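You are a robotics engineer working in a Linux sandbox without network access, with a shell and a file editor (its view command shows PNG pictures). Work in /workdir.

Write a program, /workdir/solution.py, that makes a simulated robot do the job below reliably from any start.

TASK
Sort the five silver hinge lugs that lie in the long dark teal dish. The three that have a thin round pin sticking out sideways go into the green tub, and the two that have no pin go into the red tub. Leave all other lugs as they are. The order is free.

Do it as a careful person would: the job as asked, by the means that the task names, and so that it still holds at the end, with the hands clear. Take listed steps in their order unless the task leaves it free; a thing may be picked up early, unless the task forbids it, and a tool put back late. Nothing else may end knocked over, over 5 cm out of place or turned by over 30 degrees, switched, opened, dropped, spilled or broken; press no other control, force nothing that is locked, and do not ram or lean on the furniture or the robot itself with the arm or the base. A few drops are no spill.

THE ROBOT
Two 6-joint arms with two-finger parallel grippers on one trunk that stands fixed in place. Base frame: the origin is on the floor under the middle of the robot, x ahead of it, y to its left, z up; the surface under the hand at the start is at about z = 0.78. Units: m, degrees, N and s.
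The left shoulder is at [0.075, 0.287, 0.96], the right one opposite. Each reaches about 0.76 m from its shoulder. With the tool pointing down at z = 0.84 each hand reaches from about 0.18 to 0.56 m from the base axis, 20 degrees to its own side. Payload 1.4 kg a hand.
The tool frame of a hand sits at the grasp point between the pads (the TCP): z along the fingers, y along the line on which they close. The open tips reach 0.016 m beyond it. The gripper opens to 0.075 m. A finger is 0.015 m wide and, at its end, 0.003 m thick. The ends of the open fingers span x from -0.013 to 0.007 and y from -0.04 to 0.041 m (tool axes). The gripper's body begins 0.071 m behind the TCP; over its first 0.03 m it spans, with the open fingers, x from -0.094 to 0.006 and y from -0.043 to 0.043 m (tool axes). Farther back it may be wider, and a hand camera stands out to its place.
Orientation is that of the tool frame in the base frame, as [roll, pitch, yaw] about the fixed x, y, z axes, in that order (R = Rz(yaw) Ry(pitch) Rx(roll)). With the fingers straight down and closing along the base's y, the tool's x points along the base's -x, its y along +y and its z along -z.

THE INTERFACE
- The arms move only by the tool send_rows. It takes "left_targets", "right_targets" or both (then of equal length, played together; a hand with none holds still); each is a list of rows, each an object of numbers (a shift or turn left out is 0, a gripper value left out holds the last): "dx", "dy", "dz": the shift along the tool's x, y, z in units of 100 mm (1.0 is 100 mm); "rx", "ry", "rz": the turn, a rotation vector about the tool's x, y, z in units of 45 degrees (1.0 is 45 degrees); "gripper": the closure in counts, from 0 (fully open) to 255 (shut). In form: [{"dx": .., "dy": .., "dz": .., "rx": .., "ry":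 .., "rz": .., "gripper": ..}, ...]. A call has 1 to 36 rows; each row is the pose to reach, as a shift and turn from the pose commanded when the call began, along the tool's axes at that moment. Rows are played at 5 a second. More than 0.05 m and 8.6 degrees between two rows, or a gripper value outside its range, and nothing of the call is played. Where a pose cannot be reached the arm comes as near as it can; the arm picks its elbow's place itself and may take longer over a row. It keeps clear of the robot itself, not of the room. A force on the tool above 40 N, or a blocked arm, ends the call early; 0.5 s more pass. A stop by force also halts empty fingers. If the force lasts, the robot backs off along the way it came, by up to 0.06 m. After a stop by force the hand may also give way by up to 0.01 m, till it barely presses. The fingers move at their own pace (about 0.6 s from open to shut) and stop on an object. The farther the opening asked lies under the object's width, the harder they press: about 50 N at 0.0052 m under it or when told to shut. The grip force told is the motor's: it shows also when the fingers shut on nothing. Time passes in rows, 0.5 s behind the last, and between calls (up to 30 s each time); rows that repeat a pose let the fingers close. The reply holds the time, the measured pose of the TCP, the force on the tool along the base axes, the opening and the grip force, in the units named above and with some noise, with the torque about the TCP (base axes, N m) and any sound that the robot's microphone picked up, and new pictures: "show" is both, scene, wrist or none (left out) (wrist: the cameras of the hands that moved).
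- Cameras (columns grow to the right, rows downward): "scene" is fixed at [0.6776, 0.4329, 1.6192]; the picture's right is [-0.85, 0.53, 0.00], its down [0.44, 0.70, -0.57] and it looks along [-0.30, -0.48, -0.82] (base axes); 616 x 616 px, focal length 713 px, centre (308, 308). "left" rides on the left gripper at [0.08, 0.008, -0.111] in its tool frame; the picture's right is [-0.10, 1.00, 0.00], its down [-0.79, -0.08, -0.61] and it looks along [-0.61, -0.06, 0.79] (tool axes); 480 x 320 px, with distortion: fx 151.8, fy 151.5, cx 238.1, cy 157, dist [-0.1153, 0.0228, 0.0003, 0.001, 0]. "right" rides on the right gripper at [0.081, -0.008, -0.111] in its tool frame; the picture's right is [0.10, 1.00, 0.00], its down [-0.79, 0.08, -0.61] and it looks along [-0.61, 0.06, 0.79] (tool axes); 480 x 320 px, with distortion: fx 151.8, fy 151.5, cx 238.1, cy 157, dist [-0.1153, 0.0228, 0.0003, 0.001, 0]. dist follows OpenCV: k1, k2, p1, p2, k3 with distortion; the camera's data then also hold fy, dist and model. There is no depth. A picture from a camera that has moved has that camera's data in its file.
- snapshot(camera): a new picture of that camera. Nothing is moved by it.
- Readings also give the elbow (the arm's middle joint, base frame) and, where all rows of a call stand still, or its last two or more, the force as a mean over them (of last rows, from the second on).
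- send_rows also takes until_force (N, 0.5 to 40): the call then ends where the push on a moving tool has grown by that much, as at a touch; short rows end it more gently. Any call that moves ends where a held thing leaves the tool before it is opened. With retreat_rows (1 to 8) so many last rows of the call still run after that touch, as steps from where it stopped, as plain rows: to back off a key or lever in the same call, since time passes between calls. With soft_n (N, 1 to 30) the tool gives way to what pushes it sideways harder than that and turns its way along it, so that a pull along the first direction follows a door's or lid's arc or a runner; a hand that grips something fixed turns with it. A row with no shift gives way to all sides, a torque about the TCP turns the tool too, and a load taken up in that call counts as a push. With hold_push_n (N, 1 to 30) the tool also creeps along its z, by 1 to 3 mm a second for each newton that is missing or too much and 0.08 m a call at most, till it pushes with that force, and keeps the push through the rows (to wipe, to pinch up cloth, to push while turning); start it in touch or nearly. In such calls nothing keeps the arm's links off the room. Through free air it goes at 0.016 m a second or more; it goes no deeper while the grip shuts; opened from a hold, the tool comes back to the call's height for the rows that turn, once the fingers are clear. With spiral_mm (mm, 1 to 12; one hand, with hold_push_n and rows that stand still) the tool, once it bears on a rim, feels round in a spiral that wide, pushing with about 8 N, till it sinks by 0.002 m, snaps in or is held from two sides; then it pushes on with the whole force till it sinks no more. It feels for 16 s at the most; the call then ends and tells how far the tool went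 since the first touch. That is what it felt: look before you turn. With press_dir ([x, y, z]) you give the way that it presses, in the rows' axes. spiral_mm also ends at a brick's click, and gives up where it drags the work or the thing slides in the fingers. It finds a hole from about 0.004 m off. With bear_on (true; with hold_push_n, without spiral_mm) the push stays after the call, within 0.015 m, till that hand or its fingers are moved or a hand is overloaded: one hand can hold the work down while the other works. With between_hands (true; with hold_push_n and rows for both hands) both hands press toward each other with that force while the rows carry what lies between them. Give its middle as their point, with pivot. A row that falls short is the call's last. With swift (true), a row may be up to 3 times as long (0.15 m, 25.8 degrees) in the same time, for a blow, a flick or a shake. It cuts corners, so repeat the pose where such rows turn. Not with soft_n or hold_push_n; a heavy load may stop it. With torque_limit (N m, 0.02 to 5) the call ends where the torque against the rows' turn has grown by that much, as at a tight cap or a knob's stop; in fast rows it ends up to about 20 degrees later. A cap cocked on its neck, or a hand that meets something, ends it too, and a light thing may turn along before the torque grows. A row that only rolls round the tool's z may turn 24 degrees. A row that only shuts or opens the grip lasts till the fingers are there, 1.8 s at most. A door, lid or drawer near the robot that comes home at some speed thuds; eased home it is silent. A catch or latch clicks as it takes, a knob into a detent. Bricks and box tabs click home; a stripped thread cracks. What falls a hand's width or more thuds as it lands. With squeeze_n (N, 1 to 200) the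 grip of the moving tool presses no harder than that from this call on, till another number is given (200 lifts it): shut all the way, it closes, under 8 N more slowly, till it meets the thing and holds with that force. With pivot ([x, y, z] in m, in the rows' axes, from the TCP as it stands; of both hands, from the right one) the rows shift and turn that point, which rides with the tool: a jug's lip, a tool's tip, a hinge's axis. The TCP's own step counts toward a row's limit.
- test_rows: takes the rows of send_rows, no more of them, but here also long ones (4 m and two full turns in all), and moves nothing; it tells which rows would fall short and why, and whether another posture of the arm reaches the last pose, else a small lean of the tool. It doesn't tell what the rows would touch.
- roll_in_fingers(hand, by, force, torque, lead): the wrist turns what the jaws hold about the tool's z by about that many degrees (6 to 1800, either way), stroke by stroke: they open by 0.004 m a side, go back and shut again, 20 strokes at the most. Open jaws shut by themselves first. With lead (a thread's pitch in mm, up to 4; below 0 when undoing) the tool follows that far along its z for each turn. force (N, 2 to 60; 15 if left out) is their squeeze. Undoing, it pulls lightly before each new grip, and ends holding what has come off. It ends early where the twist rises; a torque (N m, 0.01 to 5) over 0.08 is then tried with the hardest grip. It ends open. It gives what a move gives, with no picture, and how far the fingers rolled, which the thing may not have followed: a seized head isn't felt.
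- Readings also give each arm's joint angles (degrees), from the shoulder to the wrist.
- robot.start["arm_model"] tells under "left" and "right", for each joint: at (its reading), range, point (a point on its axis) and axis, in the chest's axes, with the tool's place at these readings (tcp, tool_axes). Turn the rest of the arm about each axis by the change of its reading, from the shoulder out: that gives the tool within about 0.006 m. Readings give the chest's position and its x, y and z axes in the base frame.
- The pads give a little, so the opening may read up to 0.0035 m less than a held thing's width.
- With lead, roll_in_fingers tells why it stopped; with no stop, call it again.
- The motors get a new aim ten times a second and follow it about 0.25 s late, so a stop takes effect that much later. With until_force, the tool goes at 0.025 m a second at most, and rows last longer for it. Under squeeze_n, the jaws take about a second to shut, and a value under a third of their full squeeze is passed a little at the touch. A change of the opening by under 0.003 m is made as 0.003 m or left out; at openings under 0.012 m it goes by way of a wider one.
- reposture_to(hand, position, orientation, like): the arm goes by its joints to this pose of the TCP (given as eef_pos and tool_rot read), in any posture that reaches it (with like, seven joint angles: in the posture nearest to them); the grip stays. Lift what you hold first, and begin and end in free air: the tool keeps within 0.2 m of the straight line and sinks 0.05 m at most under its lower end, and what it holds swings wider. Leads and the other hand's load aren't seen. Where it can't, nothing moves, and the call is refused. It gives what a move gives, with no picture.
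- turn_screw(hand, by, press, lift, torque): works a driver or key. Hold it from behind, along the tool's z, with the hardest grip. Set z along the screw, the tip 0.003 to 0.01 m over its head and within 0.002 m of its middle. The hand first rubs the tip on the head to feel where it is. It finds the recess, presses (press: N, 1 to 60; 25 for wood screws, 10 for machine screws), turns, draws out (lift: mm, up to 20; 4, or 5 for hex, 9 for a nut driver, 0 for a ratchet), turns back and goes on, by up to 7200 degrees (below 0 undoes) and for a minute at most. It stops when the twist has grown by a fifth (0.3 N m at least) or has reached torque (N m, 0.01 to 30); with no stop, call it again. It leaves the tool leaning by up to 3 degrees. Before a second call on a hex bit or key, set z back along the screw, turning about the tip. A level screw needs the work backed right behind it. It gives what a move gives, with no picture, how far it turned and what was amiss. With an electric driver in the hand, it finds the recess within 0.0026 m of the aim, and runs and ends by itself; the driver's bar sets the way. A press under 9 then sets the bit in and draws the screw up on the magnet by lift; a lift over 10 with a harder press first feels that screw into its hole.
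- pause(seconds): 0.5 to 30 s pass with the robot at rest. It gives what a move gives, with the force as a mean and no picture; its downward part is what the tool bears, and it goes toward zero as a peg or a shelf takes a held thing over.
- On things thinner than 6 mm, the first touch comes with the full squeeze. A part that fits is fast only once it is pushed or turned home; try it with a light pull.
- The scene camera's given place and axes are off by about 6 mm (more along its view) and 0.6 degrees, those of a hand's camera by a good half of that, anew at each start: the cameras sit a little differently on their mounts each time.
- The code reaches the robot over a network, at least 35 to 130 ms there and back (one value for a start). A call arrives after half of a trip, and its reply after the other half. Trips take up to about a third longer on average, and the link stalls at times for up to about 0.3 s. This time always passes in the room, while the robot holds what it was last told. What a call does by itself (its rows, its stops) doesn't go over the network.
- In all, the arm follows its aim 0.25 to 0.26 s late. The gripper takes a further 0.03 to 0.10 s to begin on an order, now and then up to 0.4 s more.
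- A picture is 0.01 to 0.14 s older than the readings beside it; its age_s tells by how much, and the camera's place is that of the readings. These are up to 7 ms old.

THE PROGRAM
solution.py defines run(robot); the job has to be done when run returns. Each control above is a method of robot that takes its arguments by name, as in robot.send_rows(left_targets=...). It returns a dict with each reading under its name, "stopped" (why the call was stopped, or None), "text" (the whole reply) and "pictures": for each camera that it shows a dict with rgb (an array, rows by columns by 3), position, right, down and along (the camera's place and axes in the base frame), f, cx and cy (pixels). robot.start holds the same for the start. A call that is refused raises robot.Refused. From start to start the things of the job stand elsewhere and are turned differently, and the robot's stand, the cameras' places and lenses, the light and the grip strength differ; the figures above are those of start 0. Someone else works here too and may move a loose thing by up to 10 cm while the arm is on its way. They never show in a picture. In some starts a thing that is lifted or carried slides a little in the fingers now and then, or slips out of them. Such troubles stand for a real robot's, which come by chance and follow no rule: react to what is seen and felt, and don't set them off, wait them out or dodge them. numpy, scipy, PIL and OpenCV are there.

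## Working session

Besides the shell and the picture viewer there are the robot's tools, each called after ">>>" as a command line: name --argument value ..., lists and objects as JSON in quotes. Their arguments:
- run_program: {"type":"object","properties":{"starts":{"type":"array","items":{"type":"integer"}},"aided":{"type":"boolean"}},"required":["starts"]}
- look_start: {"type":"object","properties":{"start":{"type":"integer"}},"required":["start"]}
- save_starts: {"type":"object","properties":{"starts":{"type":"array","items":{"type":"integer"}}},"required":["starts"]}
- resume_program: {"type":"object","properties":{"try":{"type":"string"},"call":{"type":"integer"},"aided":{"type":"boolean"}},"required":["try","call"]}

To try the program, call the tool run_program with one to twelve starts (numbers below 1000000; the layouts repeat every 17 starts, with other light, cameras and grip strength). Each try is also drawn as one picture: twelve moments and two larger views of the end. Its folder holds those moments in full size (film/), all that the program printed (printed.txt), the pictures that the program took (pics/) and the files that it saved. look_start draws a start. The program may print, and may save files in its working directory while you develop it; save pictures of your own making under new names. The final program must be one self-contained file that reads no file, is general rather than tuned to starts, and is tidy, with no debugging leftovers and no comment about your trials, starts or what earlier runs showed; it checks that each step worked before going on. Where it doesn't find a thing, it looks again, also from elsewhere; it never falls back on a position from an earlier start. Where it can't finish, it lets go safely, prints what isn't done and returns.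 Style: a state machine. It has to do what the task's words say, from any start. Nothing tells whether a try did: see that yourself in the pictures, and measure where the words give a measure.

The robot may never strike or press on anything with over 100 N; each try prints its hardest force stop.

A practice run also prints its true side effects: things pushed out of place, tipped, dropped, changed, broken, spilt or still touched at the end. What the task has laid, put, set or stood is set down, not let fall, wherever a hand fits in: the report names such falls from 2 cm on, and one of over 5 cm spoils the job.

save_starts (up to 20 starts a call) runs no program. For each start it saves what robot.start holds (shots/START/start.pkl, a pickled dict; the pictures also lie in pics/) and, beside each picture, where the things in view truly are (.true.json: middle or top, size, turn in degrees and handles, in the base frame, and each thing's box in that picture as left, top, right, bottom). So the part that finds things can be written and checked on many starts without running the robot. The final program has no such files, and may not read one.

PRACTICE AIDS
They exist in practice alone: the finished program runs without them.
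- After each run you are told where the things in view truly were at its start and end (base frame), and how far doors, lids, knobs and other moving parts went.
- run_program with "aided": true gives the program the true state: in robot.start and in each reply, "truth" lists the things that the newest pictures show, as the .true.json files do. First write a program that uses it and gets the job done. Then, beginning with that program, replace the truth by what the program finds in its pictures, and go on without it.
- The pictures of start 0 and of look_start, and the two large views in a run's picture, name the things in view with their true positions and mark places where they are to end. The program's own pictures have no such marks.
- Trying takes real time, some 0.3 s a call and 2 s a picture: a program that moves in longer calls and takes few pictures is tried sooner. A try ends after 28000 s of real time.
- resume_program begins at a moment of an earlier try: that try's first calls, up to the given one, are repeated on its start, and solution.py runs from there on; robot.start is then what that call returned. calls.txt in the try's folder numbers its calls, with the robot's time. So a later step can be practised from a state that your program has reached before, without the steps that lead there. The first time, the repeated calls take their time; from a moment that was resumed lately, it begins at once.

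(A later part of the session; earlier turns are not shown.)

```bash
cd /workdir && cat parts/a_geometry.py parts/b_vessel.py
```

```text
"""Sort the hinge lugs in the teal dish: with a pin to the green tub, without to the red one.

The arms' readings are too coarse for parts this small, so every fine move is aimed by the hand's
own camera. The outline of the fingers tells where that camera sits on the hand, and the rim of a
vessel tells where it is in the room. The lugs are found by fitting a drawing of one to the pictures.

Lengths are in metres and poses are 4 x 4 matrices, in the base frame unless said otherwise.
"""
import enum
import functools
import itertools
from dataclasses import dataclass, replace

import cv2
import numpy as np
from scipy import ndimage
from scipy.spatial import ConvexHull, cKDTree
from scipy.spatial.transform import Rotation, Slerp

MM = 0.001
TABLE_Z = 0.78
UP = np.array([0.0, 0.0, 1.0])
FINGERS_DOWN = np.diag([-1.0, 1.0, -1.0])


# ---------------------------------------------------------------------------------------- geometry

def turn(axes, degrees):
    return Rotation.from_euler(axes, degrees, degrees=True).as_matrix()


def turn_by(vector):
    return cv2.Rodrigues(np.asarray(vector, float))[0]


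def turn_vector(rotation):
    return Rotation.from_matrix(rotation).as_rotvec()


def frame(position=(0, 0, 0), rotation=np.eye(3)):
    pose = np.eye(4)
    pose[:3, :3], pose[:3, 3] = rotation, position
    return pose


def from_frame(pose, points):
    return np.asarray(points) @ pose[:3, :3].T + pose[:3, 3]


def into_frame(pose, points):
    return (np.asarray(points) - pose[:3, 3]) @ pose[:3, :3]


def shifted(pose, shift):
    return frame(pose[:3, 3] + shift, pose[:3, :3])


def at_height(pose, z):
    return shifted(pose, UP * (z - pose[2, 3]))


def nudged(pose, step, pivot=None):
    """The pose turned by the vector step[3:], about itself or a pivot, and then shifted by step[:3]."""
    rotation, pivot = turn_by(step[3:]), pose[:3, 3] if pivot is None else pivot
    return frame(pivot - rotation @ pivot + step[:3], rotation) @ pose


def step_between(start, end):
    return np.append(end[:3, 3] - start[:3, 3], turn_vector(end[:3, :3] @ start[:3, :3].T))


def heading(vector):
    return np.degrees(np.arctan2(vector[1], vector[0]))


def unit(vectors):
    return vectors / np.maximum(np.linalg.norm(vectors, axis=-1, keepdims=True), 1e-12)


def grid(*axes):
    return np.stack(np.meshgrid(*axes, indexing="ij"), -1).reshape(-1, len(axes))


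def level_distance(points, others):
    """How far each point is from the nearest of the others, seen from above."""
    return cKDTree(np.asarray(others)[:, :2]).query(points[..., :2])[0]


def wrapped(degrees):
    return (degrees + 180) % 360 - 180


def best_first(marked, keep_marks=False):
    """The things of (mark, thing) pairs, by falling mark."""
    pairs = sorted(marked, key=lambda pair: -pair[0])
    return pairs if keep_marks else [thing for _, thing in pairs]


def fit_to_profiles(shifts, offsets, strength, start, doubt):
    """Values, each within about its doubt of zero, that shift the points of a curve onto an edge.

    Each point has a profile of the edge's strength at the offsets. Small random groups of points
    propose values, and the best proposal is polished. Also tells which points lie on their peaks.
    """
    slopes = np.array([shifts(start + e) for e in np.diag(doubt / 1000)]).T * 1000
    peaks = offsets[strength.argmax(1)]

    def solve(weights):
        weighted = slopes.T * weights[..., None, :]
        return np.linalg.solve(weighted @ slopes + np.eye(len(doubt)), (weighted @ peaks - start / doubt)[..., None])[..., 0]

    groups = np.random.default_rng(0).random((300, len(peaks))) < 9 / len(peaks)
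    proposals = np.vstack([0 * start, solve(4 * groups)])
    support = sum(np.interp(shift, offsets, profile, 0, 0) / (profile.max() + 1)
                  for shift, profile in zip(slopes @ proposals.T, strength))
    change = proposals[np.argmax(support - ((start / doubt + proposals) ** 2).sum(1))]
    for _ in range(5):
        change = solve(1 / (0.5 + (slopes @ change - peaks) ** 2) ** 1.5)
    return start + change * doubt, np.abs(slopes @ change - peaks) < 1


# ---------------------------------------------------------------------------------------- pictures

def camera_pose(picture):
    axes = np.array([picture["right"], picture["down"], picture["along"]]).T
    return frame(picture["position"], Rotation.from_matrix(axes).as_matrix())


def sample(image, pixels, method=cv2.INTER_LINEAR):
    """The image's values at a two-dimensional array of (column, row) places."""
    return cv2.remap(image, pixels.astype(np.float32), None, method)


class View:
    """A picture together with the pose of the camera that took it."""

    def __init__(self, picture, pose):
        self.rgb = np.asarray(picture["rgb"], np.float32)
        self.pose = pose
        self.focal = np.array([picture["f"], picture.get("fy", picture["f"])])
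        self.centre = np.array([picture["cx"], picture["cy"]]) - 0.5
        self.distortion = np.asarray(picture.get("dist", np.zeros(5)), float)
        self.clear = np.ones(self.rgb.shape[:2], bool)  # False where the hand is in the way

    @property
    def eye(self):
        return self.pose[:3, 3]

    def project(self, points, pose=None):
        local = into_frame(self.pose if pose is None else pose, points)
        depth = np.maximum(local[..., 2], MM)
        x, y = (np.clip(local[..., k] / depth, -5, 5) for k in (0, 1))
        k1, k2, p1, p2, k3 = self.distortion
        r2 = x * x + y * y
        radial = 1 + r2 * (k1 + r2 * (k2 + r2 * k3))
        bent = [x * radial + 2 * p1 * x * y + p2 * (r2 + 2 * x * x),
                y * radial + 2 * p2 * x * y + p1 * (r2 + 2 * y * y)]
        return np.stack(bent, -1) * self.focal + self.centre

    def across(self, points, tangents, outward):
        """Unit vectors in the picture that lead square out of a curve, and the pixels to a metre that way."""
        pixels = self.project(points)
        along, out = ((self.project(points + 0.1 * MM * way) - pixels) / (0.1 * MM) for way in (tangents, outward))
        across = unit(along)[:, ::-1] * (1, -1)
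        scale = (across * out).sum(1)
        return across * np.sign(scale)[:, None], np.abs(scale)

    def brightening(self, pixels, across, offsets):
        """The step in colour at offsets across a curve; it is negative where it gets darker."""
        probes = pixels[:, None] + offsets[:, None] * across[:, None]
        forth, along = 0.7 * across[:, None], across[:, None, ::-1] * (1, -1)
        change = np.mean([sample(self.rgb, probes + s * along + forth, cv2.INTER_CUBIC)
                          - sample(self.rgb, probes + s * along - forth, cv2.INTER_CUBIC)
                          for s in (-1.5, -0.5, 0.5, 1.5)], 0)
        return np.linalg.norm(change, axis=2) * np.sign(change.sum(2))

    def covered_by(self, points):
        """A mask of the pixels within the convex outline of the points."""
        mask = np.zeros(self.clear.shape, np.uint8)
        cv2.fillConvexPoly(mask, cv2.convexHull(np.rint(self.project(points)).astype(np.int32)), 1)
        return mask > 0

    def shows(self, points, mask=None):
        mask = self.clear if mask is None else mask
        return sample(mask.astype(np.float32), self.project(points)[None])[0] > 0.99


def level_plane(centre, reach, z, step):
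    """A square array of points round the centre, at height z."""
    offsets = np.arange(-round(reach / step), round(reach / step) + 1) * step
    return grid(centre[0] + offsets, centre[1] + offsets, [z]).reshape(len(offsets), -1, 3)


# ----------------------------------------------------------------------------------------- vessels

# How far a vessel may show from where it is expected, as a shift and a turn in radians:
DOUBT_IN_SCENE = np.array([0.03, 0.03, 0.03, 0.01, 0.01, 0.17])
DOUBT_ON_ARRIVAL = np.array([0.03, 0.03, 0.02, 0.06, 0.06, 0.17])
DOUBT_ON_THE_SPOT = np.array([0.004, 0.004, 0.004, 0.015, 0.015, 0.02])
LEAST_RIM_SHARE = 0.72


@dataclass(eq=False)
class Vessel:
    """An open container with a flat, rounded rectangular rim. Its x axis runs along its length."""
    name: str
    length: float
    width: float
    height: float
    corner: float  # the radius of its outline's corners
    lip: float  # how far within that outline the top of the rim begins,
    mouth: float  # where it ends,
    foot: float  # and where the floor begins
    channel: int | None  # the colour channel that stands out in it, if any
    pose: np.ndarray | None = None

    floor = TABLE_Z + 4 * MM

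    @property
    def middle(self):
        return self.pose[:3, 3]

    def outline(self, inset, height, count=96):
        """Evenly spaced points and outward normals of a level ring, in the vessel's own frame."""
        angles = np.radians((np.arange(4)[:, None] * 90 + np.linspace(0.01, 89.99, 16)).ravel())
        angles = np.append(angles, angles[0])
        normals = np.column_stack([np.cos(angles), np.sin(angles), 0 * angles])
        straight = np.array([self.length / 2 - self.corner, self.width / 2 - self.corner, 0])
        points = np.sign(normals) * straight + normals * (self.corner - inset) + UP * height
        way = np.append(0, np.cumsum(np.linalg.norm(np.diff(points, axis=0), axis=1)))
        marks = np.linspace(0, way[-1], count, endpoint=False)
        both = np.column_stack([np.interp(marks, way, c) for c in np.hstack([points, normals]).T])
        return both[:, :3], both[:, 3:]

    def ring(self, inset, height):
        return from_frame(self.pose, self.outline(inset, height)[0])

    def beyond_edge(self, points):
        """How far points lie outside the vessel's outline, seen from above; negative within it."""
        size = np.array([self.length, self.width])
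        q = np.abs(into_frame(self.pose, points)[..., :2]) - size / 2 + self.corner
        return np.linalg.norm(np.maximum(q, 0), axis=-1) + np.minimum(q.max(-1), 0) - self.corner

    def clearance(self, points):
        """The distance of points from the wall. The space under the rim counts as wall."""
        out, z = self.beyond_edge(points), points[..., 2]
        top = TABLE_Z + self.height
        slope = (self.foot - self.mouth) / (top - self.floor)
        within = (slope * (z - self.floor) - self.foot - out) / np.hypot(1, slope)
        return np.maximum(np.maximum(within, out), z - top)

    def has_colour(self, view):
        """An image that is 1 where the colour could be that of this vessel's rim."""
        rgb = cv2.GaussianBlur(view.rgb, (0, 0), 0.7)
        share = rgb / (rgb.sum(2, keepdims=True) + 1)
        lead = [share[..., k] - np.delete(share, k, 2).max(2) for k in (0, 1)]
        suits = np.maximum(*lead) < 0.12 if self.channel is None else lead[self.channel] > 0.05
        return (suits & view.clear).astype(np.float32)

    def search(self, view, centre, reach):
        """Poses within reach of the centre at which much of the rim shows, the likeliest first."""
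        step, directions = 2 * MM, 12
        margin = round((np.hypot(self.length, self.width) / 2) / step)
        plane = level_plane(centre, reach + margin * step, TABLE_Z + self.height, step)
        pixels = view.project(plane)
        image = cv2.GaussianBlur(sample(np.log(view.rgb + 20).mean(2), pixels), (0, 0), 0.5)
        suits = sample(self.has_colour(view), pixels) > 0.5
        lines = []
        for angle in np.arange(directions) * np.pi / directions:
            aside = np.array([np.sin(angle), np.cos(angle)]) * (self.mouth - self.lip + 2 * MM) / step
            flanks = [cv2.warpAffine(image, np.column_stack([np.eye(2), s * aside]), image.shape)
                      for s in (-1, 1)]
            line = np.clip((image - np.maximum(*flanks) - 0.02) / 0.08, 0, 1) * suits
            lines.append(cv2.GaussianBlur(cv2.dilate(line, np.ones((3, 3))), (0, 0), 0.8))
        points, normals = self.outline((self.lip + self.mouth) / 2, 0, 48)
        size = len(plane) - 2 * margin
        known_yaw = 0 if self.pose is None else heading(self.pose[:3, 0])
        found = []
        for yaw in known_yaw + np.arange(-90, 90, 3):
            rotation = turn("z", yaw)
            cells = np.rint(points @ rotation.T / step).astype(int) + margin
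            bins = np.rint(heading(rotation @ normals.T) * directions / 180).astype(int) % directions
            score = sum(lines[k][i:i + size, j:j + size] for (i, j, _), k in zip(cells, bins))
            i, j = np.unravel_index(score.argmax(), score.shape)
            found.append((score.max(), frame(plane[i + margin, j + margin] - UP * self.height, rotation)))
        sectors = [best_first(found[k:k + 10], keep_marks=True)[0] for k in range(0, len(found), 10)]
        return best_first(sectors)

    def fit(self, view, guess, doubt):
        """Refine a pose in all six degrees of freedom. Gives the share of the rim that fits, and the pose."""
        suits = self.has_colour(view)
        points, normals = self.outline((self.lip + self.mouth) / 2, self.height, 144)
        pivot = guess[:3, 3] + UP * self.height
        step, share = np.zeros(6), 0.0
        for reach in (20, 14, 10, 7, 4, 4):
            pose = nudged(guess, step, pivot)
            visible = view.shows(from_frame(pose, points))
            if visible.mean() < 0.2:
                return 0.0, guess
            ring, outward = from_frame(pose, points[visible]), normals[visible] @ pose[:3, :3].T
            pixels = view.project(ring)
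            across, scale = view.across(ring, np.cross(UP, outward), outward)
            half = across * np.hypot(scale * (self.mouth - self.lip) / 2, 0.8)[:, None]
            offsets = np.arange(-reach, reach + 0.1, 0.2)
            outer, inner = (-side * view.brightening(pixels + side * half, across, offsets) for side in (1, -1))
            # The rim is brighter than what lies outside it, and mostly than what lies inside it, too.
            outer, inner = np.sqrt(np.clip(outer, 0, 30)), np.sqrt(np.clip(inner, 0, 30) + np.clip(-inner, 0, 3))
            strength = outer * (inner + 1) * sample(suits, pixels[:, None] + offsets[:, None] * across[:, None])

            def shifts(trial):
                return ((view.project(from_frame(nudged(guess, trial, pivot), points[visible])) - pixels) * across).sum(1)

            step, agree = fit_to_profiles(shifts, offsets, strength, step, doubt)
            share = (agree & (strength.max(1) > 4)).sum() / max(visible.sum(), 0.45 * len(points))
        return share, nudged(guess, step, pivot)

    def locate(self, view, centre, reach, doubt):
        """The pose in which the vessel shows within reach of the centre, or None."""
        def guesses():
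            if self.pose is not None:
                yield self.pose
            yield from self.search(view, centre, reach)

        fits = [(LEAST_RIM_SHARE, None)]
        for guess in guesses():
            fits.append(self.fit(view, guess, doubt))
            if fits[-1][0] > 0.92:
                break
        return best_first(fits)[0]

    def grounded(self, seen, eye):
        """The pose on the table that looks the same from the eye as a pose that was seen."""
        ray = from_frame(seen, UP * self.height) - eye
        top = eye + ray * (TABLE_Z + self.height - eye[2]) / ray[2]
        return frame(top - UP * self.height, turn("z", heading(seen[:3, 0])))


def make_vessels():
    tub = dict(length=0.164, width=0.124, height=0.055, corner=0.0275, lip=0.0015, mouth=0.0075, foot=0.0205)
    dish = dict(length=0.25, width=0.085, height=0.045, corner=0.04, lip=0.002, mouth=0.0058, foot=0.018)
    return (Vessel("teal dish", channel=None, **dish), Vessel("green tub", channel=1, **tub),
            Vessel("red tub", channel=0, **tub))
```

```bash
cd /workdir && cat parts/c_lug.py parts/d_hand.py
```

```text
# -------------------------------------------------------------------------------------------- lugs

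def arc(radius, first=0, last=330, count=12):
    angles = np.radians(np.linspace(first, last, count))
    return radius * np.column_stack([np.cos(angles), np.sin(angles)])


def prism(outline, low, high, placing=np.eye(4)):
    """The faces, as (corners, outward normal), of a convex prism that is given in millimetres."""
    foot, top = (from_frame(placing, np.column_stack([outline, np.full(len(outline), z)])) * MM
                 for z in (low, high))
    sides = [np.array([foot[k], foot[k - 1], top[k - 1], top[k]]) for k in range(len(outline))]
    middle = (foot + top).mean(0) / 2
    faces = []
    for corners in [foot, top] + sides:
        normal = unit(np.cross(corners[1] - corners[0], corners[2] - corners[1]))
        faces.append((corners, normal * np.sign(normal @ (corners[0] - middle))))
    return faces


class LugShape:
    """A block on the origin with a stud on top, a flat tongue along x and perhaps a pin along -y."""
    block_middle = np.array([0, 0, 5.5]) * MM

    def __init__(self, pinned):
        self.pinned = pinned
        block = prism([(-5, -5.5), (5, -5.5), (5, 5.5), (-5, 5.5)], 0, 11)
        tongue = prism([(5, -5.5), *(arc(5.5, -90, 90, 7) + (17.5, 0)), (5, 5.5)], 0, 3.2)
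        parts = [(block, np.zeros(3)), (tongue, (1, 0, 0)), (prism(arc(1.7), 11, 15.5), UP)]
        if pinned:
            parts.append((prism(arc(2), 5.5, 15.5, frame((0, 0, 7), turn("x", 90))), (0, -1, 0)))
        self.points = self.surface([faces for faces, _ in parts])
        holes = prism(arc(2.1) + (17.5, 0), 0, 3.2)[:2]
        rows = [(corners, normal, side, 1) for faces, side in parts for corners, normal in faces]
        rows += [(corners, normal, (1, 0, 0), 0) for corners, normal in holes]
        self.normals, self.sides, self.metal = (np.array([row[k] for row in rows]) for k in (1, 2, 3))
        self.corners = np.vstack([row[0] for row in rows])
        self.first_corner = np.cumsum([0] + [len(row[0]) for row in rows])
        self.middle = self.points.mean(0)
        self.attitudes = self.resting_attitudes()

    @staticmethod
    def surface(parts):
        axes = np.arange(-5, 24), np.arange(-15.5, 6), np.arange(17)
        points = grid(*axes) * MM
        solid = np.any([np.all([(points - corners[0]) @ normal < 0.01 * MM
                                for corners, normal in faces], 0) for faces in parts], 0)
        solid = solid.reshape([len(axis) for axis in axes])
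        return points[(solid & ~ndimage.binary_erosion(solid)).ravel()]

    def resting_attitudes(self):
        """The rotations in which the lug can lie on a level floor."""
        planes = ConvexHull(self.corners - np.array([3.4, -self.pinned, 4.8]) * MM).equations
        downs = []
        for plane in sorted(planes, key=lambda p: -p[3]):
            foot = -plane[3] * plane[:3]
            stable = (planes[:, :3] @ foot + planes[:, 3]).max() < 0.05 * MM
            if stable and all(plane[:3] @ down < np.cos(np.radians(12)) for down in downs):
                downs.append(plane[:3])
        return [Rotation.align_vectors([-UP], [down])[0].as_matrix() for down in downs]

    def lying(self, spot, rotation):
        """The pose in which the lug has its middle over the spot and its lowest point as high."""
        position = spot - rotation @ self.middle
        position[2] = spot[2] - (self.corners @ rotation[2]).min()
        return frame(position, rotation)

    def draw(self, pose, eye, origin, size):
        """The lug's shine from the eye, cast onto a level map with cells of a millimetre.

        The metal mirrors the room, so a face is bright where it throws the view up to the ceiling.
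        """
        sight = unit(into_frame(pose, eye) - self.middle)
        facing = self.normals @ sight
        rise = (2 * facing[:, None] * self.normals - sight) @ pose[2, :3]
        shine = 255 * np.clip((rise - 0.2) / 0.4, 0, 1) * self.metal
        rays = from_frame(pose, self.corners) - eye
        cast = eye + rays * ((origin[2] - eye[2]) / rays[:, 2:])
        cells = np.rint(((cast - origin)[:, 1::-1] / MM + 0.5) * 4 - 0.5).astype(np.int32)
        canvas = np.zeros((4 * size, 4 * size), np.uint8)
        for k in np.argsort(self.sides @ sight, kind="stable"):
            if facing[k] > 0:
                cv2.fillConvexPoly(canvas, cells[self.first_corner[k]:self.first_corner[k + 1]], shine[k])
        canvas = cv2.erode(canvas, None)  # the edges are rounded and dark
        return cv2.resize(canvas, (size, size), interpolation=cv2.INTER_AREA).astype(np.float32) / 255


SHAPES = (LugShape(pinned=False), LugShape(pinned=True))


@dataclass(eq=False)
class Lug:
    shape: LugShape
    pose: np.ndarray
    vessel: Vessel | None  # None on the bare table
    gain: float = 0.0  # how much shine it accounts for, in square millimetres
    match: float = 0.0  # the correlation of its drawing with the pictures
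    pin_evidence: float = 0.0  # how much more shine it accounts for with a pin than without
    failures: int = 0

    @property
    def middle(self):
        return from_frame(self.pose, self.shape.middle)

    @property
    def points(self):
        return from_frame(self.pose, self.shape.points)


class ShineMap:
    """What gleams on a vessel's floor or on the table, as seen from above, for each of some views."""
    window = 65
    slack = 12

    def __init__(self, views, masks, vessel, centre, reach):
        self.vessel = vessel
        z = vessel.floor if vessel else TABLE_Z
        self.plane = level_plane(centre, reach + 0.08, z, MM)
        self.eyes = [view.eye for view in views]
        self.blurs = [0.63 * np.linalg.norm(view.eye - centre) / view.focal[0] / MM for view in views]
        layers = [self.rectify(view, mask) for view, mask in zip(views, masks)]
        self.shine, self.seen = (np.array(layer, np.float32) for layer in zip(*layers))

    def rectify(self, view, mask):
        pixels = view.project(self.plane)
        white = np.clip(sample(view.rgb.min(2), pixels, cv2.INTER_CUBIC), 0, 255)
        seen = sample(mask.astype(np.float32), pixels) > 0.99
        white[~seen] = np.median(white[seen]) if seen.any() else 0
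        ground = cv2.medianBlur(white.astype(np.uint8), 35).astype(np.float32)
        return np.clip((white - ground - 10) / np.maximum(0.7 * (220 - ground), 40), 0, 1) * seen, seen

    def cells_round(self, point):
        i, j = np.rint((point - self.plane[0, 0])[:2] / MM).astype(int) - self.window // 2
        return np.s_[:, i:i + self.window, j:j + self.window]

    def drawings(self, shape, pose, cells):
        origin = self.plane[cells[1:]][0, 0]
        return np.minimum([1.3 * cv2.GaussianBlur(shape.draw(pose, eye, origin, self.window), (0, 0), blur)
                           for eye, blur in zip(self.eyes, self.blurs)], 1)

    def lacks(self, lug):
        """Whether the lug's place is in view, but dull."""
        cells = self.cells_round(lug.middle)
        drawings = self.drawings(lug.shape, lug.pose, cells) * self.seen[cells]
        return (drawings * (drawings - 8 * self.shine[cells])).sum() > 20

    def guesses(self, spot):
        """The best place near the spot for each shape, attitude and heading, likeliest first."""
        cells = self.cells_round(spot)
        border = [(0, 0)] + [(self.slack, self.slack)] * 2
        shine, seen = (np.pad(layer[cells], border, "edge") for layer in (self.shine, self.seen))
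        found = []
        for shape in SHAPES:
            for attitude, yaw in itertools.product(shape.attitudes, range(0, 360, 15)):
                rotation = turn("z", yaw) @ attitude
                drawings = self.drawings(shape, shape.lying(spot, rotation), cells)
                gain = sum(2 * cv2.matchTemplate(s, d, cv2.TM_CCORR) - cv2.matchTemplate(v, d * d, cv2.TM_CCORR)
                           for s, v, d in zip(shine, seen, drawings))
                shift = np.array(np.unravel_index(gain.argmax(), gain.shape)) - self.slack
                found.append((gain.max(), shape, shape.lying(spot + np.append(shift, 0) * MM, rotation)))
        return [guess[1:] for guess in sorted(found, key=lambda guess: -guess[0])]

    def refine(self, shape, pose):
        """The lug that fits best near a pose. Leaning and lying above the floor count against it."""
        middle = from_frame(pose, shape.middle)
        spot = np.append(middle[:2], from_frame(pose, shape.corners)[:, 2].min())
        cells = self.cells_round(spot)
        shine, seen = self.shine[cells], self.seen[cells]
        stride = np.array([0.5 * MM, 0.5 * MM, 0.5 * MM, 0.06, 0.06, 0.05])
        cost = np.array([0, 0, 0.8, 0.8, 0.8, 0])

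        def posed(step):
            step = step * stride
            return shape.lying(spot + step[:3], turn_by(step[3:]) @ pose[:3, :3])

        def misfit(step):
            return np.append((self.drawings(shape, posed(step), cells) - shine) * seen, step * cost)

        step = np.zeros(6)
        rest = misfit(step)
        for _ in range(8):
            slopes = np.array([misfit(step + e) - misfit(step - e) for e in np.eye(6)]) / 2
            change = np.clip(np.linalg.solve(slopes @ slopes.T + 0.2 * np.eye(6), slopes @ rest), -4, 4)
            trial = misfit(step - change)
            if trial @ trial > rest @ rest - 0.1:
                break
            step, rest = step - change, trial
        drawings = self.drawings(shape, posed(step), cells) * seen
        near = shine * ndimage.maximum_filter(drawings > 0.2, (1, 7, 7))
        match = (drawings * near).sum() / np.sqrt((drawings ** 2).sum() * (near ** 2).sum() + 1)
        return Lug(shape, posed(step), self.vessel, ((shine ** 2).sum() - rest @ rest) / len(shine), match)

    def best_lug(self, spot):
        """The lug that best accounts for the gleam near a spot."""
        fits = []
        for _ in range(2):
            fits += [self.refine(*guess) for guess in self.guesses(spot)[:8]]
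            best = max(fits, key=lambda fit: fit.gain)
            way = (best.middle - spot) * (1, 1, 0)
            if np.linalg.norm(way) < 5 * MM and best.match > 0.9:
                break
            spot = spot + way
        pair = {best.shape.pinned: best, not best.shape.pinned: self.refine(SHAPES[not best.shape.pinned], best.pose)}
        pin_evidence = pair[True].gain - pair[False].gain
        return replace(pair[pin_evidence > 0], pin_evidence=pin_evidence)

    def lugs(self, region):
        """Account for the gleams in a region of the map one by one, the strongest first."""
        region, found = region.copy(), []
        for _ in range(12):
            strength = cv2.GaussianBlur(self.shine.sum(0) / np.maximum(self.seen.sum(0), 1), (0, 0), 7) * region
            if strength.max() < 0.08:
                break
            spot = self.plane[np.unravel_index(strength.argmax(), strength.shape)]
            lug = self.best_lug(spot)
            region &= np.linalg.norm(self.plane - spot, axis=2) > 10 * MM
            cells = self.cells_round(lug.middle)
            free = ~ndimage.maximum_filter(self.drawings(lug.shape, lug.pose, cells) > 0.2, (1, 5, 5))
            # On the table, a gleam among many others belongs to some other thing.
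            alone = self.vessel or ((self.shine[cells] * free) ** 2).mean(0).sum() < lug.gain / 2
            if lug.gain > 25 and lug.match > 0.75 and alone:
                found.append(lug)
                self.shine[cells] *= free
                self.seen[cells] *= free
        return found


def vessel_map(vessel, views):
    mouth = vessel.ring(vessel.mouth + MM, vessel.height)
    masks = [view.clear & view.covered_by(mouth) for view in views]
    return ShineMap(views, masks, vessel, vessel.middle, vessel.length / 2)


def table_map(vessels, views, centre, reach):
    hulls = [np.vstack([vessel.ring(-MM, vessel.height), vessel.ring(vessel.foot - 5 * MM, 0)]) for vessel in vessels]
    masks = [view.clear & ~np.any([view.covered_by(hull) for hull in hulls], 0) for view in views]
    return ShineMap(views, masks, None, centre, reach)


# ------------------------------------------------------------------------------------------- hands

class Setback(Exception):
    """A step did not work out; the message tells what was seen or felt."""


TRAVEL_Z = TABLE_Z + 0.105  # the tool's height when it moves over the vessels
LAST_LOOK = 22 * MM  # how far above its goal the hand takes its last picture
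WIDE_OPEN = 0.075
# Sections of a finger in the tool frame: z, the x of its sloping back, and its thickness in front.
FINGER = np.array([(16, -6, 3), (-10, -35, 7), (-50, -79, 24), (-71, -94, 25)]) * MM
FINGER_FRONT = 7 * MM
FINGER_CORNER = np.array([FINGER_FRONT, 0, FINGER[0, 0]])


def finger_section(z, opening, side):
    back, thickness = (np.interp(-z, -FINGER[:, 0], FINGER[:, k]) for k in (1, 2))
    xs = np.linspace(FINGER_FRONT, back, 4)
    ys = opening / 2 + np.append(np.zeros(4), np.linspace(thickness, max(thickness / 2, 3 * MM), 4))
    return np.column_stack([np.tile(xs, 2), side * ys, np.full(8, z)])


@functools.cache
def hand_points(opening):
    """Points on the fingers from their tips up, the gripper's body and its camera, in the tool frame."""
    fingers = [finger_section(z, opening, side)
               for z in np.linspace(FINGER[0, 0], FINGER[-1, 0], 25) for side in (-1, 1)]
    body = grid(np.linspace(-0.094, 0.006, 6), np.linspace(-0.045, 0.045, 5), [-0.071])
    camera = grid(*[np.linspace(-0.02, 0.02, 3)] * 3) + (0.08, 0, -0.111)
    return np.vstack(fingers + [body, camera])


def finger_outlines(opening):
    """The fingers' edges as the hand's camera sees them: points, tangents and outward directions."""
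    edges = []
    for side in (-1, 1):
        for points, outward in FINGER_EDGES:
            points = (np.array(points) * MM + (0, opening / 2, 0)) * (1, side, 1)
            outward = np.tile(np.multiply(outward, (1, side, 1)), (len(points), 1))
            edges.append((points, unit(np.gradient(points, axis=0)), outward))
    return [np.vstack(column) for column in zip(*edges)]


FINGER_EDGES = [
    (np.linspace((7, 3.3, 11), (7, 6.7, -8), 5), (0, 1, 0)),
    (np.linspace((7, 9.1, -16), (7, 21.7, -46), 6), (0, 1, 0)),
    (np.linspace((-8, 0, 11), (-33.3, 0, -25), 8), (0, -1, 0)),
    (np.linspace((7, 0.8, 14.2), (7, 1.2, 14.2), 3), (0, 0, 1)),
]


class Chain:
    """The kinematics of an arm."""
    elbow = 2
    least_bend = 26  # a straighter arm takes its own friction for a great force
    waist_shoulder_wrist = [0, 1, 3]

    def __init__(self, model, chest):
        self.moving = np.linalg.norm(model["axis"], axis=1) > 0.5
        self.home = np.radians(model["at"])[self.moving]
        self.limits = np.radians(np.array(model["range"])[self.moving] + (2, -2)).T
        self.limits[0, self.elbow] = np.radians(self.least_bend)
        self.pivots = from_frame(chest, model["point"])[self.moving]
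        self.axes = unit(np.array(model["axis"])[self.moving]) @ chest[:3, :3].T
        axes = Rotation.from_matrix(np.transpose(model["tool_axes"])).as_matrix()
        self.tool = chest @ frame(model["tcp"], axes)

    def forward(self, joints):
        """The tool's pose, and the step that it makes for each radian of each joint."""
        pose, axes, pivots = np.eye(4), [], []
        for axis, pivot, angle in zip(self.axes, self.pivots, joints - self.home):
            axes.append(pose[:3, :3] @ axis)
            pivots.append(from_frame(pose, pivot))
            rotation = turn_by(axis * angle)
            pose = pose @ frame(pivot - rotation @ pivot, rotation)
        pose = pose @ self.tool
        return pose, np.hstack([np.cross(axes, pose[:3, 3] - pivots), axes])

    def inverse(self, goal):
        """The joint angles that come nearest to the goal. Its position counts more than its rotation."""
        low, high = self.limits
        joints = (low + high) / 2
        for weights in np.repeat([(1, 0.2), (1, 0.04)], 3, axis=1):
            for _ in range(20):
                pose, steps = self.forward(joints)
                miss, slopes = step_between(pose, goal) * weights, steps * weights
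                slopes *= np.where(slopes @ miss > 0, joints < high, joints > low)[:, None]
                damping = 0.05 * np.linalg.norm(miss) + 1e-5
                change = np.linalg.solve(slopes @ slopes.T + damping * np.eye(6), slopes @ miss)
                size = np.abs(change).max()
                joints = np.clip(joints + change / max(1, 2 * size), low, high)
                if size < 0.002:
                    break
        return joints

    def leeway(self, goal):
        """The degrees that all joints have to spare at the goal. Those of the elbow count half."""
        joints = self.inverse(goal)
        spare = np.degrees(np.abs(joints - self.limits).min(0))
        spare[self.elbow] /= 2
        return spare.min() if np.allclose(self.forward(joints)[0], goal, atol=0.002) else 0.0


class Hand:
    """An arm with its gripper and camera. Its poses are true ones, as far as pictures have told."""

    def __init__(self, robot, side):
        self.robot, self.side, self.reply = robot, side, robot.start
        chest = frame(robot.start["chest position"], np.transpose(robot.start["chest axes"]))
        self.chain = Chain(robot.start["arm_model"][side], chest)
        self.shoulder = self.chain.pivots[0]
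        self.home = self.commanded = self.reading
        self.error = np.zeros(6)  # the step from the read pose of the tool to the true one
        self.mount = np.linalg.inv(self.reading) @ camera_pose(robot.start["pictures"][side])
        self.calibrated = False
        self.first_view = self.view_of(robot.start)

    @property
    def reading(self):
        return frame(self.reply[f"{self.side}_eef_pos"], turn("xyz", self.reply[f"{self.side}_tool_rot"]))

    @property
    def pose(self):
        return nudged(self.reading, self.error)

    @property
    def lag(self):
        return self.reading[2, 3] - self.commanded[2, 3]

    @property
    def joints(self):
        return np.radians(self.reply[f"{self.side}_joint angles"])[self.chain.moving]

    @property
    def opening(self):
        return self.reply[f"{self.side}_width"]

    @property
    def holds(self):
        return 1.2 * MM < self.opening < 32 * MM and self.reply[f"{self.side}_finger_force"] > 5

    def bearing(self, point):
        return heading(point - self.shoulder)

    def above(self, pose, z):
        """The pose with the fingertips straight above. It tilts as it rises, which spares the arm's reach."""
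        rise, axis = z - pose[2, 3], turn("z", self.bearing(pose[:3, 3]))[:, 1]
        return nudged(pose, rise * np.append(UP, -axis), from_frame(pose, FINGER_CORNER))

    def leeway(self, pose):
        return self.chain.leeway(nudged(pose, -self.error))

    def attainable(self, reading):
        return self.chain.forward(self.chain.inverse(reading))[0]

    def play(self, poses, opening=None):
        """Command a series of poses, as the motors count them."""
        for first in range(0, len(poses), 36):
            batch, rows = poses[first:first + 36], []
            for pose in batch:
                change = np.linalg.inv(self.commanded) @ pose
                values = np.append(change[:3, 3] / 0.1, np.degrees(turn_vector(change[:3, :3])) / 45)
                rows.append(dict(zip(("dx", "dy", "dz", "rx", "ry", "rz"), values.tolist())))
            if opening is not None:
                rows[0]["gripper"] = float(np.clip(255 * (1 - opening / WIDE_OPEN), 0, 255))
            self.reply = self.robot.send_rows(**{f"{self.side}_targets": rows})
            self.commanded, stopped = batch[-1], self.reply["stopped"]
            if stopped or "out of reach" in self.reply["text"]:
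                self.reply = self.robot.pause(seconds=1)
                self.commanded = self.reading
            if stopped:
                raise Setback(stopped)

    def grip(self, opening):
        self.play([self.commanded], opening)

    def travel(self, goal, opening=None):
        """Go to the goal in a straight line, turning the way that the joints would, and settle."""
        start, end = self.commanded, self.attainable(nudged(goal, -self.error))
        first, last = self.joints, self.chain.inverse(end)
        shares = np.linspace(0, 1, 21)
        turns = Rotation.from_matrix([start[:3, :3]] + [
            self.chain.forward(first + s * (last - first))[0][:3, :3] for s in shares[1:]])
        if np.degrees((turns[0].inv() * turns).magnitude().max()) < 80:
            shares, turns = shares[[0, -1]], turns[[0, -1]]
        rate = np.degrees((turns[:-1].inv() * turns[1:]).magnitude() / np.diff(shares)).max()
        way = end[:3, 3] - start[:3, 3]
        count = int(max(np.linalg.norm(way) / (25 * MM), rate / 7.5)) + 1
        path = Slerp(shares, turns)
        self.play([frame(start[:3, 3] + s * way, path(s).as_matrix())
                   for s in [*np.linspace(0, 1, count + 1)[1:], 1]], opening)

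    def glide(self, step, stride):
        """Add a step to the commanded pose, which keeps up the lead that friction needs."""
        step = step_between(self.commanded, self.attainable(nudged(self.commanded, step)))
        count = int(max(np.linalg.norm(step[:3]) / stride, np.linalg.norm(step[3:]) / 0.1)) + 1
        self.play([nudged(self.commanded, step * k / count) for k in range(1, count + 1)])

    def glide_to(self, goal):
        self.glide(step_between(self.pose, goal), 12 * MM)

    def descend(self, goal):
        """Go from the travelling height to just above the goal. A short step first takes up the friction."""
        self.glide_to(self.above(goal, TRAVEL_Z - 15 * MM))
        self.glide_to(shifted(goal, UP * LAST_LOOK))

    def edge(self, way):
        """Shift the fingertips a little. With one joint to each direction, none that sticks throws them aside."""
        steps = self.chain.forward(self.joints)[1][self.chain.waist_shoulder_wrist]
        at_tips = steps[:, :3] + np.cross(steps[:, 3:], self.reading[:3, :3] @ FINGER_CORNER)
        self.glide(np.linalg.solve(at_tips.T, way) @ steps, 5 * MM)

    def way_down(self, goal):
        """The way that is left from the fingertips to their place in the goal pose, but never upward."""
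        way = from_frame(goal, FINGER_CORNER) - from_frame(self.pose, FINGER_CORNER)
        return way - UP * max(way[2], 0)

    def ease_down(self, goal, tolerance):
        """Work the fingertips down to a near goal, keeping them straight over it, unless they are blocked."""
        usual_lag = self.lag
        for height, tries in ((13 * MM, 6), (5 * MM, 2), (0, 3)):
            stage = shifted(goal, UP * height)
            for _ in range(tries):
                way = self.way_down(stage)
                if np.linalg.norm(way[:2]) < tolerance and way[2] > -0.8 * MM - height / 3:
                    break
                if self.lag > usual_lag + 9 * MM:
                    return
                self.edge(np.clip(way, -8 * MM, 8 * MM))

    def rise(self, z):
        """Go straight up till the tool is at least about that high."""
        for _ in range(2):
            if self.pose[2, 3] < z - 5 * MM:
                self.glide_to(self.above(self.pose, z))

    def view_of(self, reply):
        view = View(reply["pictures"][self.side], self.mount)
        hidden = view.covered_by(grid([-0.094, 0.01], np.linspace(-0.065, 0.065, 5), [-0.062, -0.13]))
        for side, k in itertools.product((-1, 1), range(len(FINGER) - 1)):
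            hidden |= view.covered_by(np.vstack([finger_section(z, self.opening, side) for z in FINGER[k:k + 2, 0]]))
        view.clear = ~ndimage.binary_dilation(hidden, iterations=2)
        view.pose = self.pose @ self.mount
        return view

    def look(self):
        return self.view_of(self.robot.snapshot(camera=self.side))

    def correct(self, view, true, seen):
        """Set the poses of the view and the hand right, from the pose in which a known thing is seen."""
        view.pose = true @ np.linalg.inv(seen) @ view.pose
        self.error = step_between(self.reading, view.pose @ np.linalg.inv(self.mount))

    def calibrate(self):
        """Find how the camera sits on the hand from the outline of the open fingers."""
        view = self.look()
        view.pose = self.mount
        image = cv2.GaussianBlur(view.rgb, (0, 0), 0.7).max(2)
        points, tangents, outward = finger_outlines(self.opening)
        across, _ = view.across(points, tangents, outward)
        trials = grid(*[np.arange(-10, 11) * MM] * 3)
        pixels = view.project(points - trials[:, None])
        contrast = np.log((sample(image, pixels + across) + 12) / (sample(image, pixels - across) + 12))
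        step = np.append(trials[np.clip(contrast, 0, 0.3).sum(1).argmax()], np.zeros(3))
        offsets = np.arange(-3, 3.01, 0.125)
        for _ in range(2):
            pixels = view.project(points, nudged(self.mount, step))
            strength = np.maximum(view.brightening(pixels, across, offsets), 0)

            def shifts(trial):
                return ((view.project(points, nudged(self.mount, trial)) - pixels) * across).sum(1)

            step, agree = fit_to_profiles(shifts, offsets, strength, step, np.repeat([8 * MM, 0.008], 3))
        if agree.mean() > 0.7:
            self.mount, self.calibrated = nudged(self.mount, step), True
```

```bash
cd /workdir && cat dev/tp.py && cat dev/harness.py && sed -n 1,60p runs/011_start35/printed.txt | cut -c1-220
```

```text
import sys,pickle,time,types; sys.path.insert(0,'dev')
from main import *; from tr import truth
np.set_printoptions(suppress=True,precision=3,linewidth=200)
ang = lambda p: Rotation.from_matrix(p[:3, :3] @ FINGERS_DOWN).as_euler('yxz', degrees=True).round(0)+0
def world(i):
    rb=types.SimpleNamespace(start=pickle.load(open(f'shots/{i}/start.pkl','rb')),Refused=KeyError); S=Sorter(rb); T=truth(i)
    for ves,nm in zip(S.vessels,('dish','good tub','scrap tub')):
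        t=[t for t in T if nm in t['name']][0]; ves.pose=frame(np.r_[t['centre'][:2],.78],turn('z',t['yaw']))
    S.lugs=[Lug(SHAPES[k%2==0],S.dish.pose@frame((k*.042-.009,0,.004)),S.dish) for k in range(-2,3)]
    return S
def views(S,ves,spots):
    t=time.time(); m=spots.mean(0); h=S.nearest_hands(m)[0]
    return [(((p@h.mount)[:3,3]-m).round(2).tolist(),ang(p)[::2].tolist()) for p in itertools.islice(viewing_poses(h,spots,ves,S.obstacles()),2)],round(time.time()-t,1)
if __name__=='__main__':
  for i in map(int,sys.argv[2:]):
    S=world(i)
    if 'v' in sys.argv[1]:
        for v in S.vessels: print(i,v.name,v.middle,views(S,v,v.ring(v.foot+.005,.01)[::6]))
        for l in S.lugs[::2]: print(i,'lug',views(S,S.dish,spots_round(l.middle,.012)))
    if 'p' in sys.argv[1]:
      for l in S.lugs:
        S.lug=l; t=time.time(); h=S.hands[not l.shape.pinned]; ob=S.obstacles(); tub=S.tub_for(l); g=next(grasp_plans(l,h,ob,[]),None); t1=time.time()
        if g is None: print(i,l.pose[:3,3],'none'); continue
        p=placing_plan(g,l,tub,ob,[]); cl=lambda g:round(ob.from_walls(from_frame(g.pose,hand_points(g.opening)))*1e3,1)
        print(i,l.pose[:2,3],ang(g.pose),((from_frame(g.pose,FINGER_CORNER)-l.pose[:3,3])*1e3).round(1),round(g.opening,4),cl(g),'lw',round(h.leeway(g.pose)),'->',*((ang(p.pose),into_frame(tub.pose,p.pose[:3,3])[:2],cl(p),'lw',round(h.leeway(p.pose)),'tip',round(np.degrees(np.arccos(min(1,(p.pose@p.held)[2,2]))))) if p else [None]),'t',round(t1-t,1),round(time.time()-t1,1))
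        if p: l.pose=p.pose@p.held; l.vessel=tub


# ======================= development harness =======================
import pickle, time, traceback
np.set_printoptions(suppress=True, precision=4, linewidth=200)
NM = {'teal dish': 'dish', 'green tub': 'good tub', 'red tub': 'scrap tub'}
class Abort(BaseException): pass

class Rec:
    def __init__(s, robot):
        s.r = robot; s.start = robot.start; s.Refused = robot.Refused; s.log = []; s.truth = robot.start.get('truth'); s.state = ''; s.stops = 0; s.surveys = []; s.V = {}; s.t0 = time.time()
        s.add('start', {}, robot.start)
    def add(s, name, kw, r):
        q = dict(r); q['pictures'] = {k: dict(p, rgb=cv2.imencode('.png', p['rgb'], [cv2.IMWRITE_PNG_COMPRESSION, 1])[1]) for k, p in r.get('pictures', {}).items()}
        if not r.get('pictures'): q.pop('truth', None)
        s.log.append((name, kw, q, s.state))
        if r.get('pictures') and r.get('truth'):
            s.truth = r['truth']
            for t in s.truth:
                if 'tub' in t['name'] or 'dish' in t['name']:
                    o = s.V.get(t['name'], t); s.V[t['name']] = t
                    if np.linalg.norm(np.subtract(o['centre'], t['centre'])) > .0012 or abs(o['yaw'] - t['yaw']) > 1: print('   ** TRUE MOVE', len(s.log) - 1, s.state, t['name'], np.subtract(t['centre'], o['centre']) * 1e3, t['yaw'] - o['yaw'])
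    def __getattr__(s, name):
        def f(**kw):
            if len(s.log) > MAX_CALLS or s.stops > 8: raise Abort()
            r = getattr(s.r, name)(**kw); s.add(name, kw, r); s.stops += bool(r.get('stopped'))
            for line in r['text'].split('\n'):
                if any(w in line for w in ('sound', 'hear', 'out of reach', 'stopped')): print('   !!', len(s.log) - 1, line[:230])
            return r
        return f

def describe(l):
    p = l.pose if l.vessel is None else np.linalg.inv(l.vessel.pose) @ l.pose
    return f"{'P' if l.shape.pinned else 'n'}{l.pin_evidence:+.0f} {(p[:3,3]*1e3).round(1)} {heading(p[:3,0]):.0f} " + (f"up{l.pose[2,:3].round(1)} " if l.pose[2, 2] < .97 else '') + f"g{l.gain:.0f} m{l.match:.2f}"

def pack(v):
    return dict(rgb=cv2.imencode('.png', v.rgb.astype(np.uint8))[1], pose=v.pose.copy(), focal=v.focal, centre=v.centre, distortion=v.distortion, clear=np.packbits(v.clear))
ang = lambda p: Rotation.from_matrix(p[:3, :3] @ FINGERS_DOWN).as_euler('yxz', degrees=True).round(0) + 0

def to_believed(vessel):
    t = [t for k, t in REC.V.items() if NM[vessel.name] in k][0]; yaw = t['yaw']
    if abs(wrapped(yaw - heading(vessel.pose[:3, 0]))) > 90: yaw += 180
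    return vessel.pose @ np.linalg.inv(frame(np.r_[t['centre'][:2], .78], turn('z', yaw)))

def instrument(rec, S):
    for st in State:
        n = st.name.lower()
        if hasattr(S, n):
            def wrap(f, n=n):
                def g():
                    rec.state = n; t = time.process_time(); k = len(rec.log) - 1
                    out = f(); note = ''
                    if n == 'plan':
                        g_ = S.grasping; note = f'{describe(S.lug)} | {g_.hand.side} {g_.pose[:3,3]} {ang(g_.pose)} open {g_.opening:.4f} lw{g_.hand.leeway(g_.pose):.0f} clear {S.obstacles().from_walls(from_frame(g_.pose, hand_points(g_.opening)))*1e3:.1f} -> {S.target.name}'
                    if n in ('grasp', 'carry'): note = f'width {S.hand.opening}'
                    if n == 'carry': note += f' {into_frame(S.target.pose, S.placing.pose[:3,3])} {ang(S.placing.pose)} clear {S.obstacles().from_walls(from_frame(S.placing.pose, hand_points(.02)))*1e3:.1f} elbow {np.degrees(S.hand.joints[2]):.0f}'
                    if n not in ('choose', 'verify'): print(f'[{n} {k}-{len(rec.log)-1} cpu={time.process_time()-t:.1f}]', note)
                    return out
                return g
            setattr(S, n, wrap(getattr(S, n)))
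    _chart, _stock = S.chart, S.take_stock
    def chart(vessel, views, middle):
        lm = vessel or S.landmark(middle)
        rec.surveys.append(dict(vessel=S.vessels.index(vessel) if vessel else None, poses=[v.pose.copy() for v in S.vessels], middle=middle, views=[pack(v) for v in views], truth=rec.truth, W=to_believed(lm) if rec.truth else None, call=len(rec.log) - 1, state=rec.state, lug=(S.lug.shape.pinned, S.lug.pose.copy()) if S.lug else None))
        return _chart(vessel, views, middle)
    def stock(expected, found):
        d = rec.surveys[-1]; vessel = None if d['vessel'] is None else S.vessels[d['vessel']]
        print('   seen', vessel.name if vessel else d['middle'], ' ; '.join(describe(l) for l in found))
        if rec.truth:
            T = [t for t in rec.truth if 'lug' in t['name']]; C = np.array([from_frame(d['W'], t['centre']) for t in T] + [(9, 9, 9)])
            for f in found:
                k = np.linalg.norm(C - f.middle, axis=1).argmin()
                if np.linalg.norm(C[k] - f.middle) > .013: print('   ** GHOST', describe(f))
                elif ('pinless' in T[k]['name']) == f.shape.pinned or abs(T[k]['tilt'] - np.degrees(np.arccos(f.pose[2, 2]))) > 15: print('   ** MISREAD', describe(f), T[k]['name'], T[k]['tilt'])
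            for t, c in zip(T, C):
                if (vessel.beyond_edge(c) < 0 if vessel else S.landmark(c).beyond_edge(c) > 0) and np.linalg.norm((c - d['middle'])[:2]) < (.2 if rec.state == 'survey' else .06) and not any(np.linalg.norm(c - f.middle) < .013 for f in found): print('   ** MISSED', t['name'], c, t['tilt'])
        return _stock(expected, found)
    S.chart, S.take_stock = chart, stock
    for h in S.hands:
        def patch(h):
            _c, _e, _k = h.correct, h.ease_down, h.calibrate
            def correct(view, true, seen):
                e = h.error.copy(); _c(view, true, seen); print('   align', h.side[0], round(SHARES[seen.tobytes()], 2), ((h.error - e) * np.repeat([1e3, 57.3], 3)).round(1), 'off', round(np.linalg.norm((seen - true)[:2, 3]) * 1e3))
            def ease(goal, tol):
                k = len(rec.log); _e(goal, tol); print('   miss', ((from_frame(goal, FINGER_CORNER) - from_frame(h.pose, FINGER_CORNER)) * 1e3).round(1), 'calls', len(rec.log) - k)
                if rec.truth: h.look()
            def cal(): _k(); print('   calibrated', h.calibrated, h.mount[:3, 3])
            h.correct, h.ease_down, h.calibrate = correct, ease, cal
        patch(h)

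_fit = Vessel.fit; SHARES = {}
def fit(*a):
    out = _fit(*a); SHARES[out[1].tobytes()] = out[0]; return out
Vessel.fit = fit

def run(robot):
    global REC
    REC = Rec(robot)
    try:
        S = Sorter(REC); instrument(REC, S); main(S)
    except (Exception, Abort): print(traceback.format_exc())
    pickle.dump(REC.log, open('log.pkl', 'wb')); pickle.dump(REC.surveys, open('surveys.pkl', 'wb'))
    print(' ' * 2600); print('END setbacks', S.setbacks, [(l.shape.pinned, l.vessel.name if l.vessel else None) for l in S.lugs], f'{time.time()-REC.t0:.0f}s real')

def main(S): S.run()
MAX_CALLS = 600
[find_vessels 0-5 cpu=1.4] 
   calibrated True [ 0.0801 -0.0073 -0.11  ]
   align r 1.0 [-14.8 -19.8   2.4  -3.    0.6   0.2] off 31
   align r 1.0 [ 0.6 -3.2 -5.  -0.5 -0.3  0. ] off 4
   seen teal dish P+21 [75.1  1.3  4.2] -0 g255 m0.97 ; P+20 [-8.6  1.5  4.1] -2 g279 m0.98 ; n-9 [33.4  1.4  4. ] -1 g241 m0.97 ; n-11 [-50.7   1.5   4.1] -1 g256 m0.97 ; P+25 [-92.8   1.6   4.6] -2 g277 m0.96
[survey 5-11 cpu=9.8] 
   ** TRUE MOVE 14 inspect good tub [ -5. -56.   0.] 1.0
   calibrated True [ 0.0836  0.0086 -0.111 ]
   align l 1.0 [-13.5  -2.3   4.6   1.2   1.7  -0.8] off 19
   align l 0.99 [-1.6  3.5 -7.1  0.1 -0.4 -0.6] off 4
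   seen teal dish P+17 [-92.5   0.6   4.4] -1 g245 m0.97 ; n-9 [-50.6   0.    4.9] 1 g207 m0.97
[inspect 11-17 cpu=2.9] 
[plan 17-17 cpu=2.2] P+29 [-92.5   0.6   4.4] -1 g277 m0.96 | left [0.366  0.0814 0.8057] [-24.  14.  -2.] open 0.0155 lw34 clear 3.8 -> green tub
   align l 0.86 [ 3.5  2.9 -4.9  0.2  0.7 -0.5] off 3
[approach 17-20 cpu=0.6] 
   align l 0.9 [ 1.3 -0.7  1.   0.1  0.3 -0. ] off 1
   miss [ 0.   1.  -0.8] calls 4
GRASP: the fingers shut on nothing
[recover 29-31 cpu=0.0] 
[find_vessels 31-36 cpu=1.3] 
   align l 1.0 [-0.8  1.3  2.9 -1.5  0.1  0.6] off 2
   align l 0.99 [-1.1 -1.3  1.   0.7  0.7 -0.3] off 3
   align l 1.0 [-2.7 -1.4  1.4 -0.3  0.3 -0.7] off 6
   seen green tub 
   align r 0.99 [-11.6   2.  -13.5   1.4   6.    0.3] off 28
   align r 1.0 [ 6.8  5.8 11.4  0.3 -2.7 -0.3] off 16
   align r 0.99 [ 1.4 -3.7  0.3 -0.8 -0.9  0.1] off 7
   seen red tub 
   align r 1.0 [ 0.9 -1.1  5.6 -0.8 -2.3 -0.1] off 7
   align r 1.0 [ 1.8 -3.  -3.7 -0.1 -0.3  0.2] off 4
   align r 1.0 [-0.3  5.9  6.1  0.1  2.3 -0. ] off 8
   seen teal dish P+17 [75.4  1.3  4.4] -1 g247 m0.96 ; P+19 [-8.5  1.3  4.5] -2 g269 m0.97 ; n-11 [33.7  1.1  4.2] -1 g243 m0.97 ; n-13 [-50.5   1.6   4.4] -2 g237 m0.97 ; P+16 [-102.8   17.5    4.2] 4 g109 m0.87
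[survey 36-55 cpu=22.2] 
   ** PRACTICE SHIFT inspect teal dish [-0.0105  0.0724  0.      0.      0.      0.1212]
INSPECT: the teal dish is no longer where it was
[recover 58-58 cpu=0.0] 
[find_vessels 58-63 cpu=1.1] 
   align l 1.0 [ 4.4  2.6 -3.1 -0.2 -0.9  1. ] off 7
   align l 1.0 [-1.9 -1.7  2.3  0.7  0.7 -0.3] off 4
   align l 1.0 [-2.2 -0.3  0.6 -0.8  0.1 -0.8] off 5
   seen green tub 
   align r 0.99 [-0.9 -2.  -8.1  1.4  1.  -0.1] off 3
   align r 0.99 [-2.8  4.1 -0.7  0.   0.1  0.1] off 5
   align r 0.99 [-0.   0.9  3.5  0.5  0.1  0.2] off 3
   seen red tub 
   align r 1.0 [ 2.2 -5.4  3.  -1.9 -3.1 -0.1] off 13
   align r 1.0 [ 2.3 -3.5 -3.8 -0.2 -0.2  0. ] off 5
   align r 1.0 [-1.   6.5  6.5  0.   1.7  0. ] off 8
   seen teal dish P+19 [75.4  1.4  4. ] -1 g265 m0.96 ; P+21 [-8.6  1.2  4.5] -1 g282 m0.97 ; n-11 [33.4  1.2  4.2] -1 g254 m0.97 ; n-13 [-50.8   1.3   4.5] -1 g250 m0.96 ; P+18 [-103.3   17.8    4.1] 4 g156 m0.90
[survey 63-82 cpu=21.2] 
   align l 1.0 [-1.1 -2.9  3.4  1.1 -2.7  1.6] off 7
   align l 1.0 [ 0.4  3.8 -5.3 -0.2  0.4 -0.6] off 4
   align l 0.97 [-1.1 -3.1 -1.6  0.4  0.4 -0.4] off 3
   seen teal dish P+19 [-8.9  1.1  4.1] -1 g261 m0.97 ; n-10 [-50.7   1.6   4. ] -3 g243 m0.98 ; n-0 [-102.3   15.5    5. ] 9 up[ 0.2 -0.2  1. ] g91 m0.88
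   ** MISREAD n-0 [-102.3   15.5    5. ] 9 up[ 0.2 -0.2  1. ] g91 m0.88 hinge lug 0
[inspect 82-89 cpu=10.2] 
[plan 89-89 cpu=2.2] n-21 [-50.7   1.6   4. ] -3 g256 m0.97 | right [0.3692 0.0438 0.8048] [-17.   0.  -3.] open 0.0214 lw26 clear 8.9 -> red tub
   align r 0.99 [  6.3  -5.6 -10.4  -0.9  -0.9  -0.6] off 10
[approach 89-93 cpu=0.1] 
   align r 0.86 [ 2.  -1.2  1.5  0.1 -0.   0.2] off 2
```

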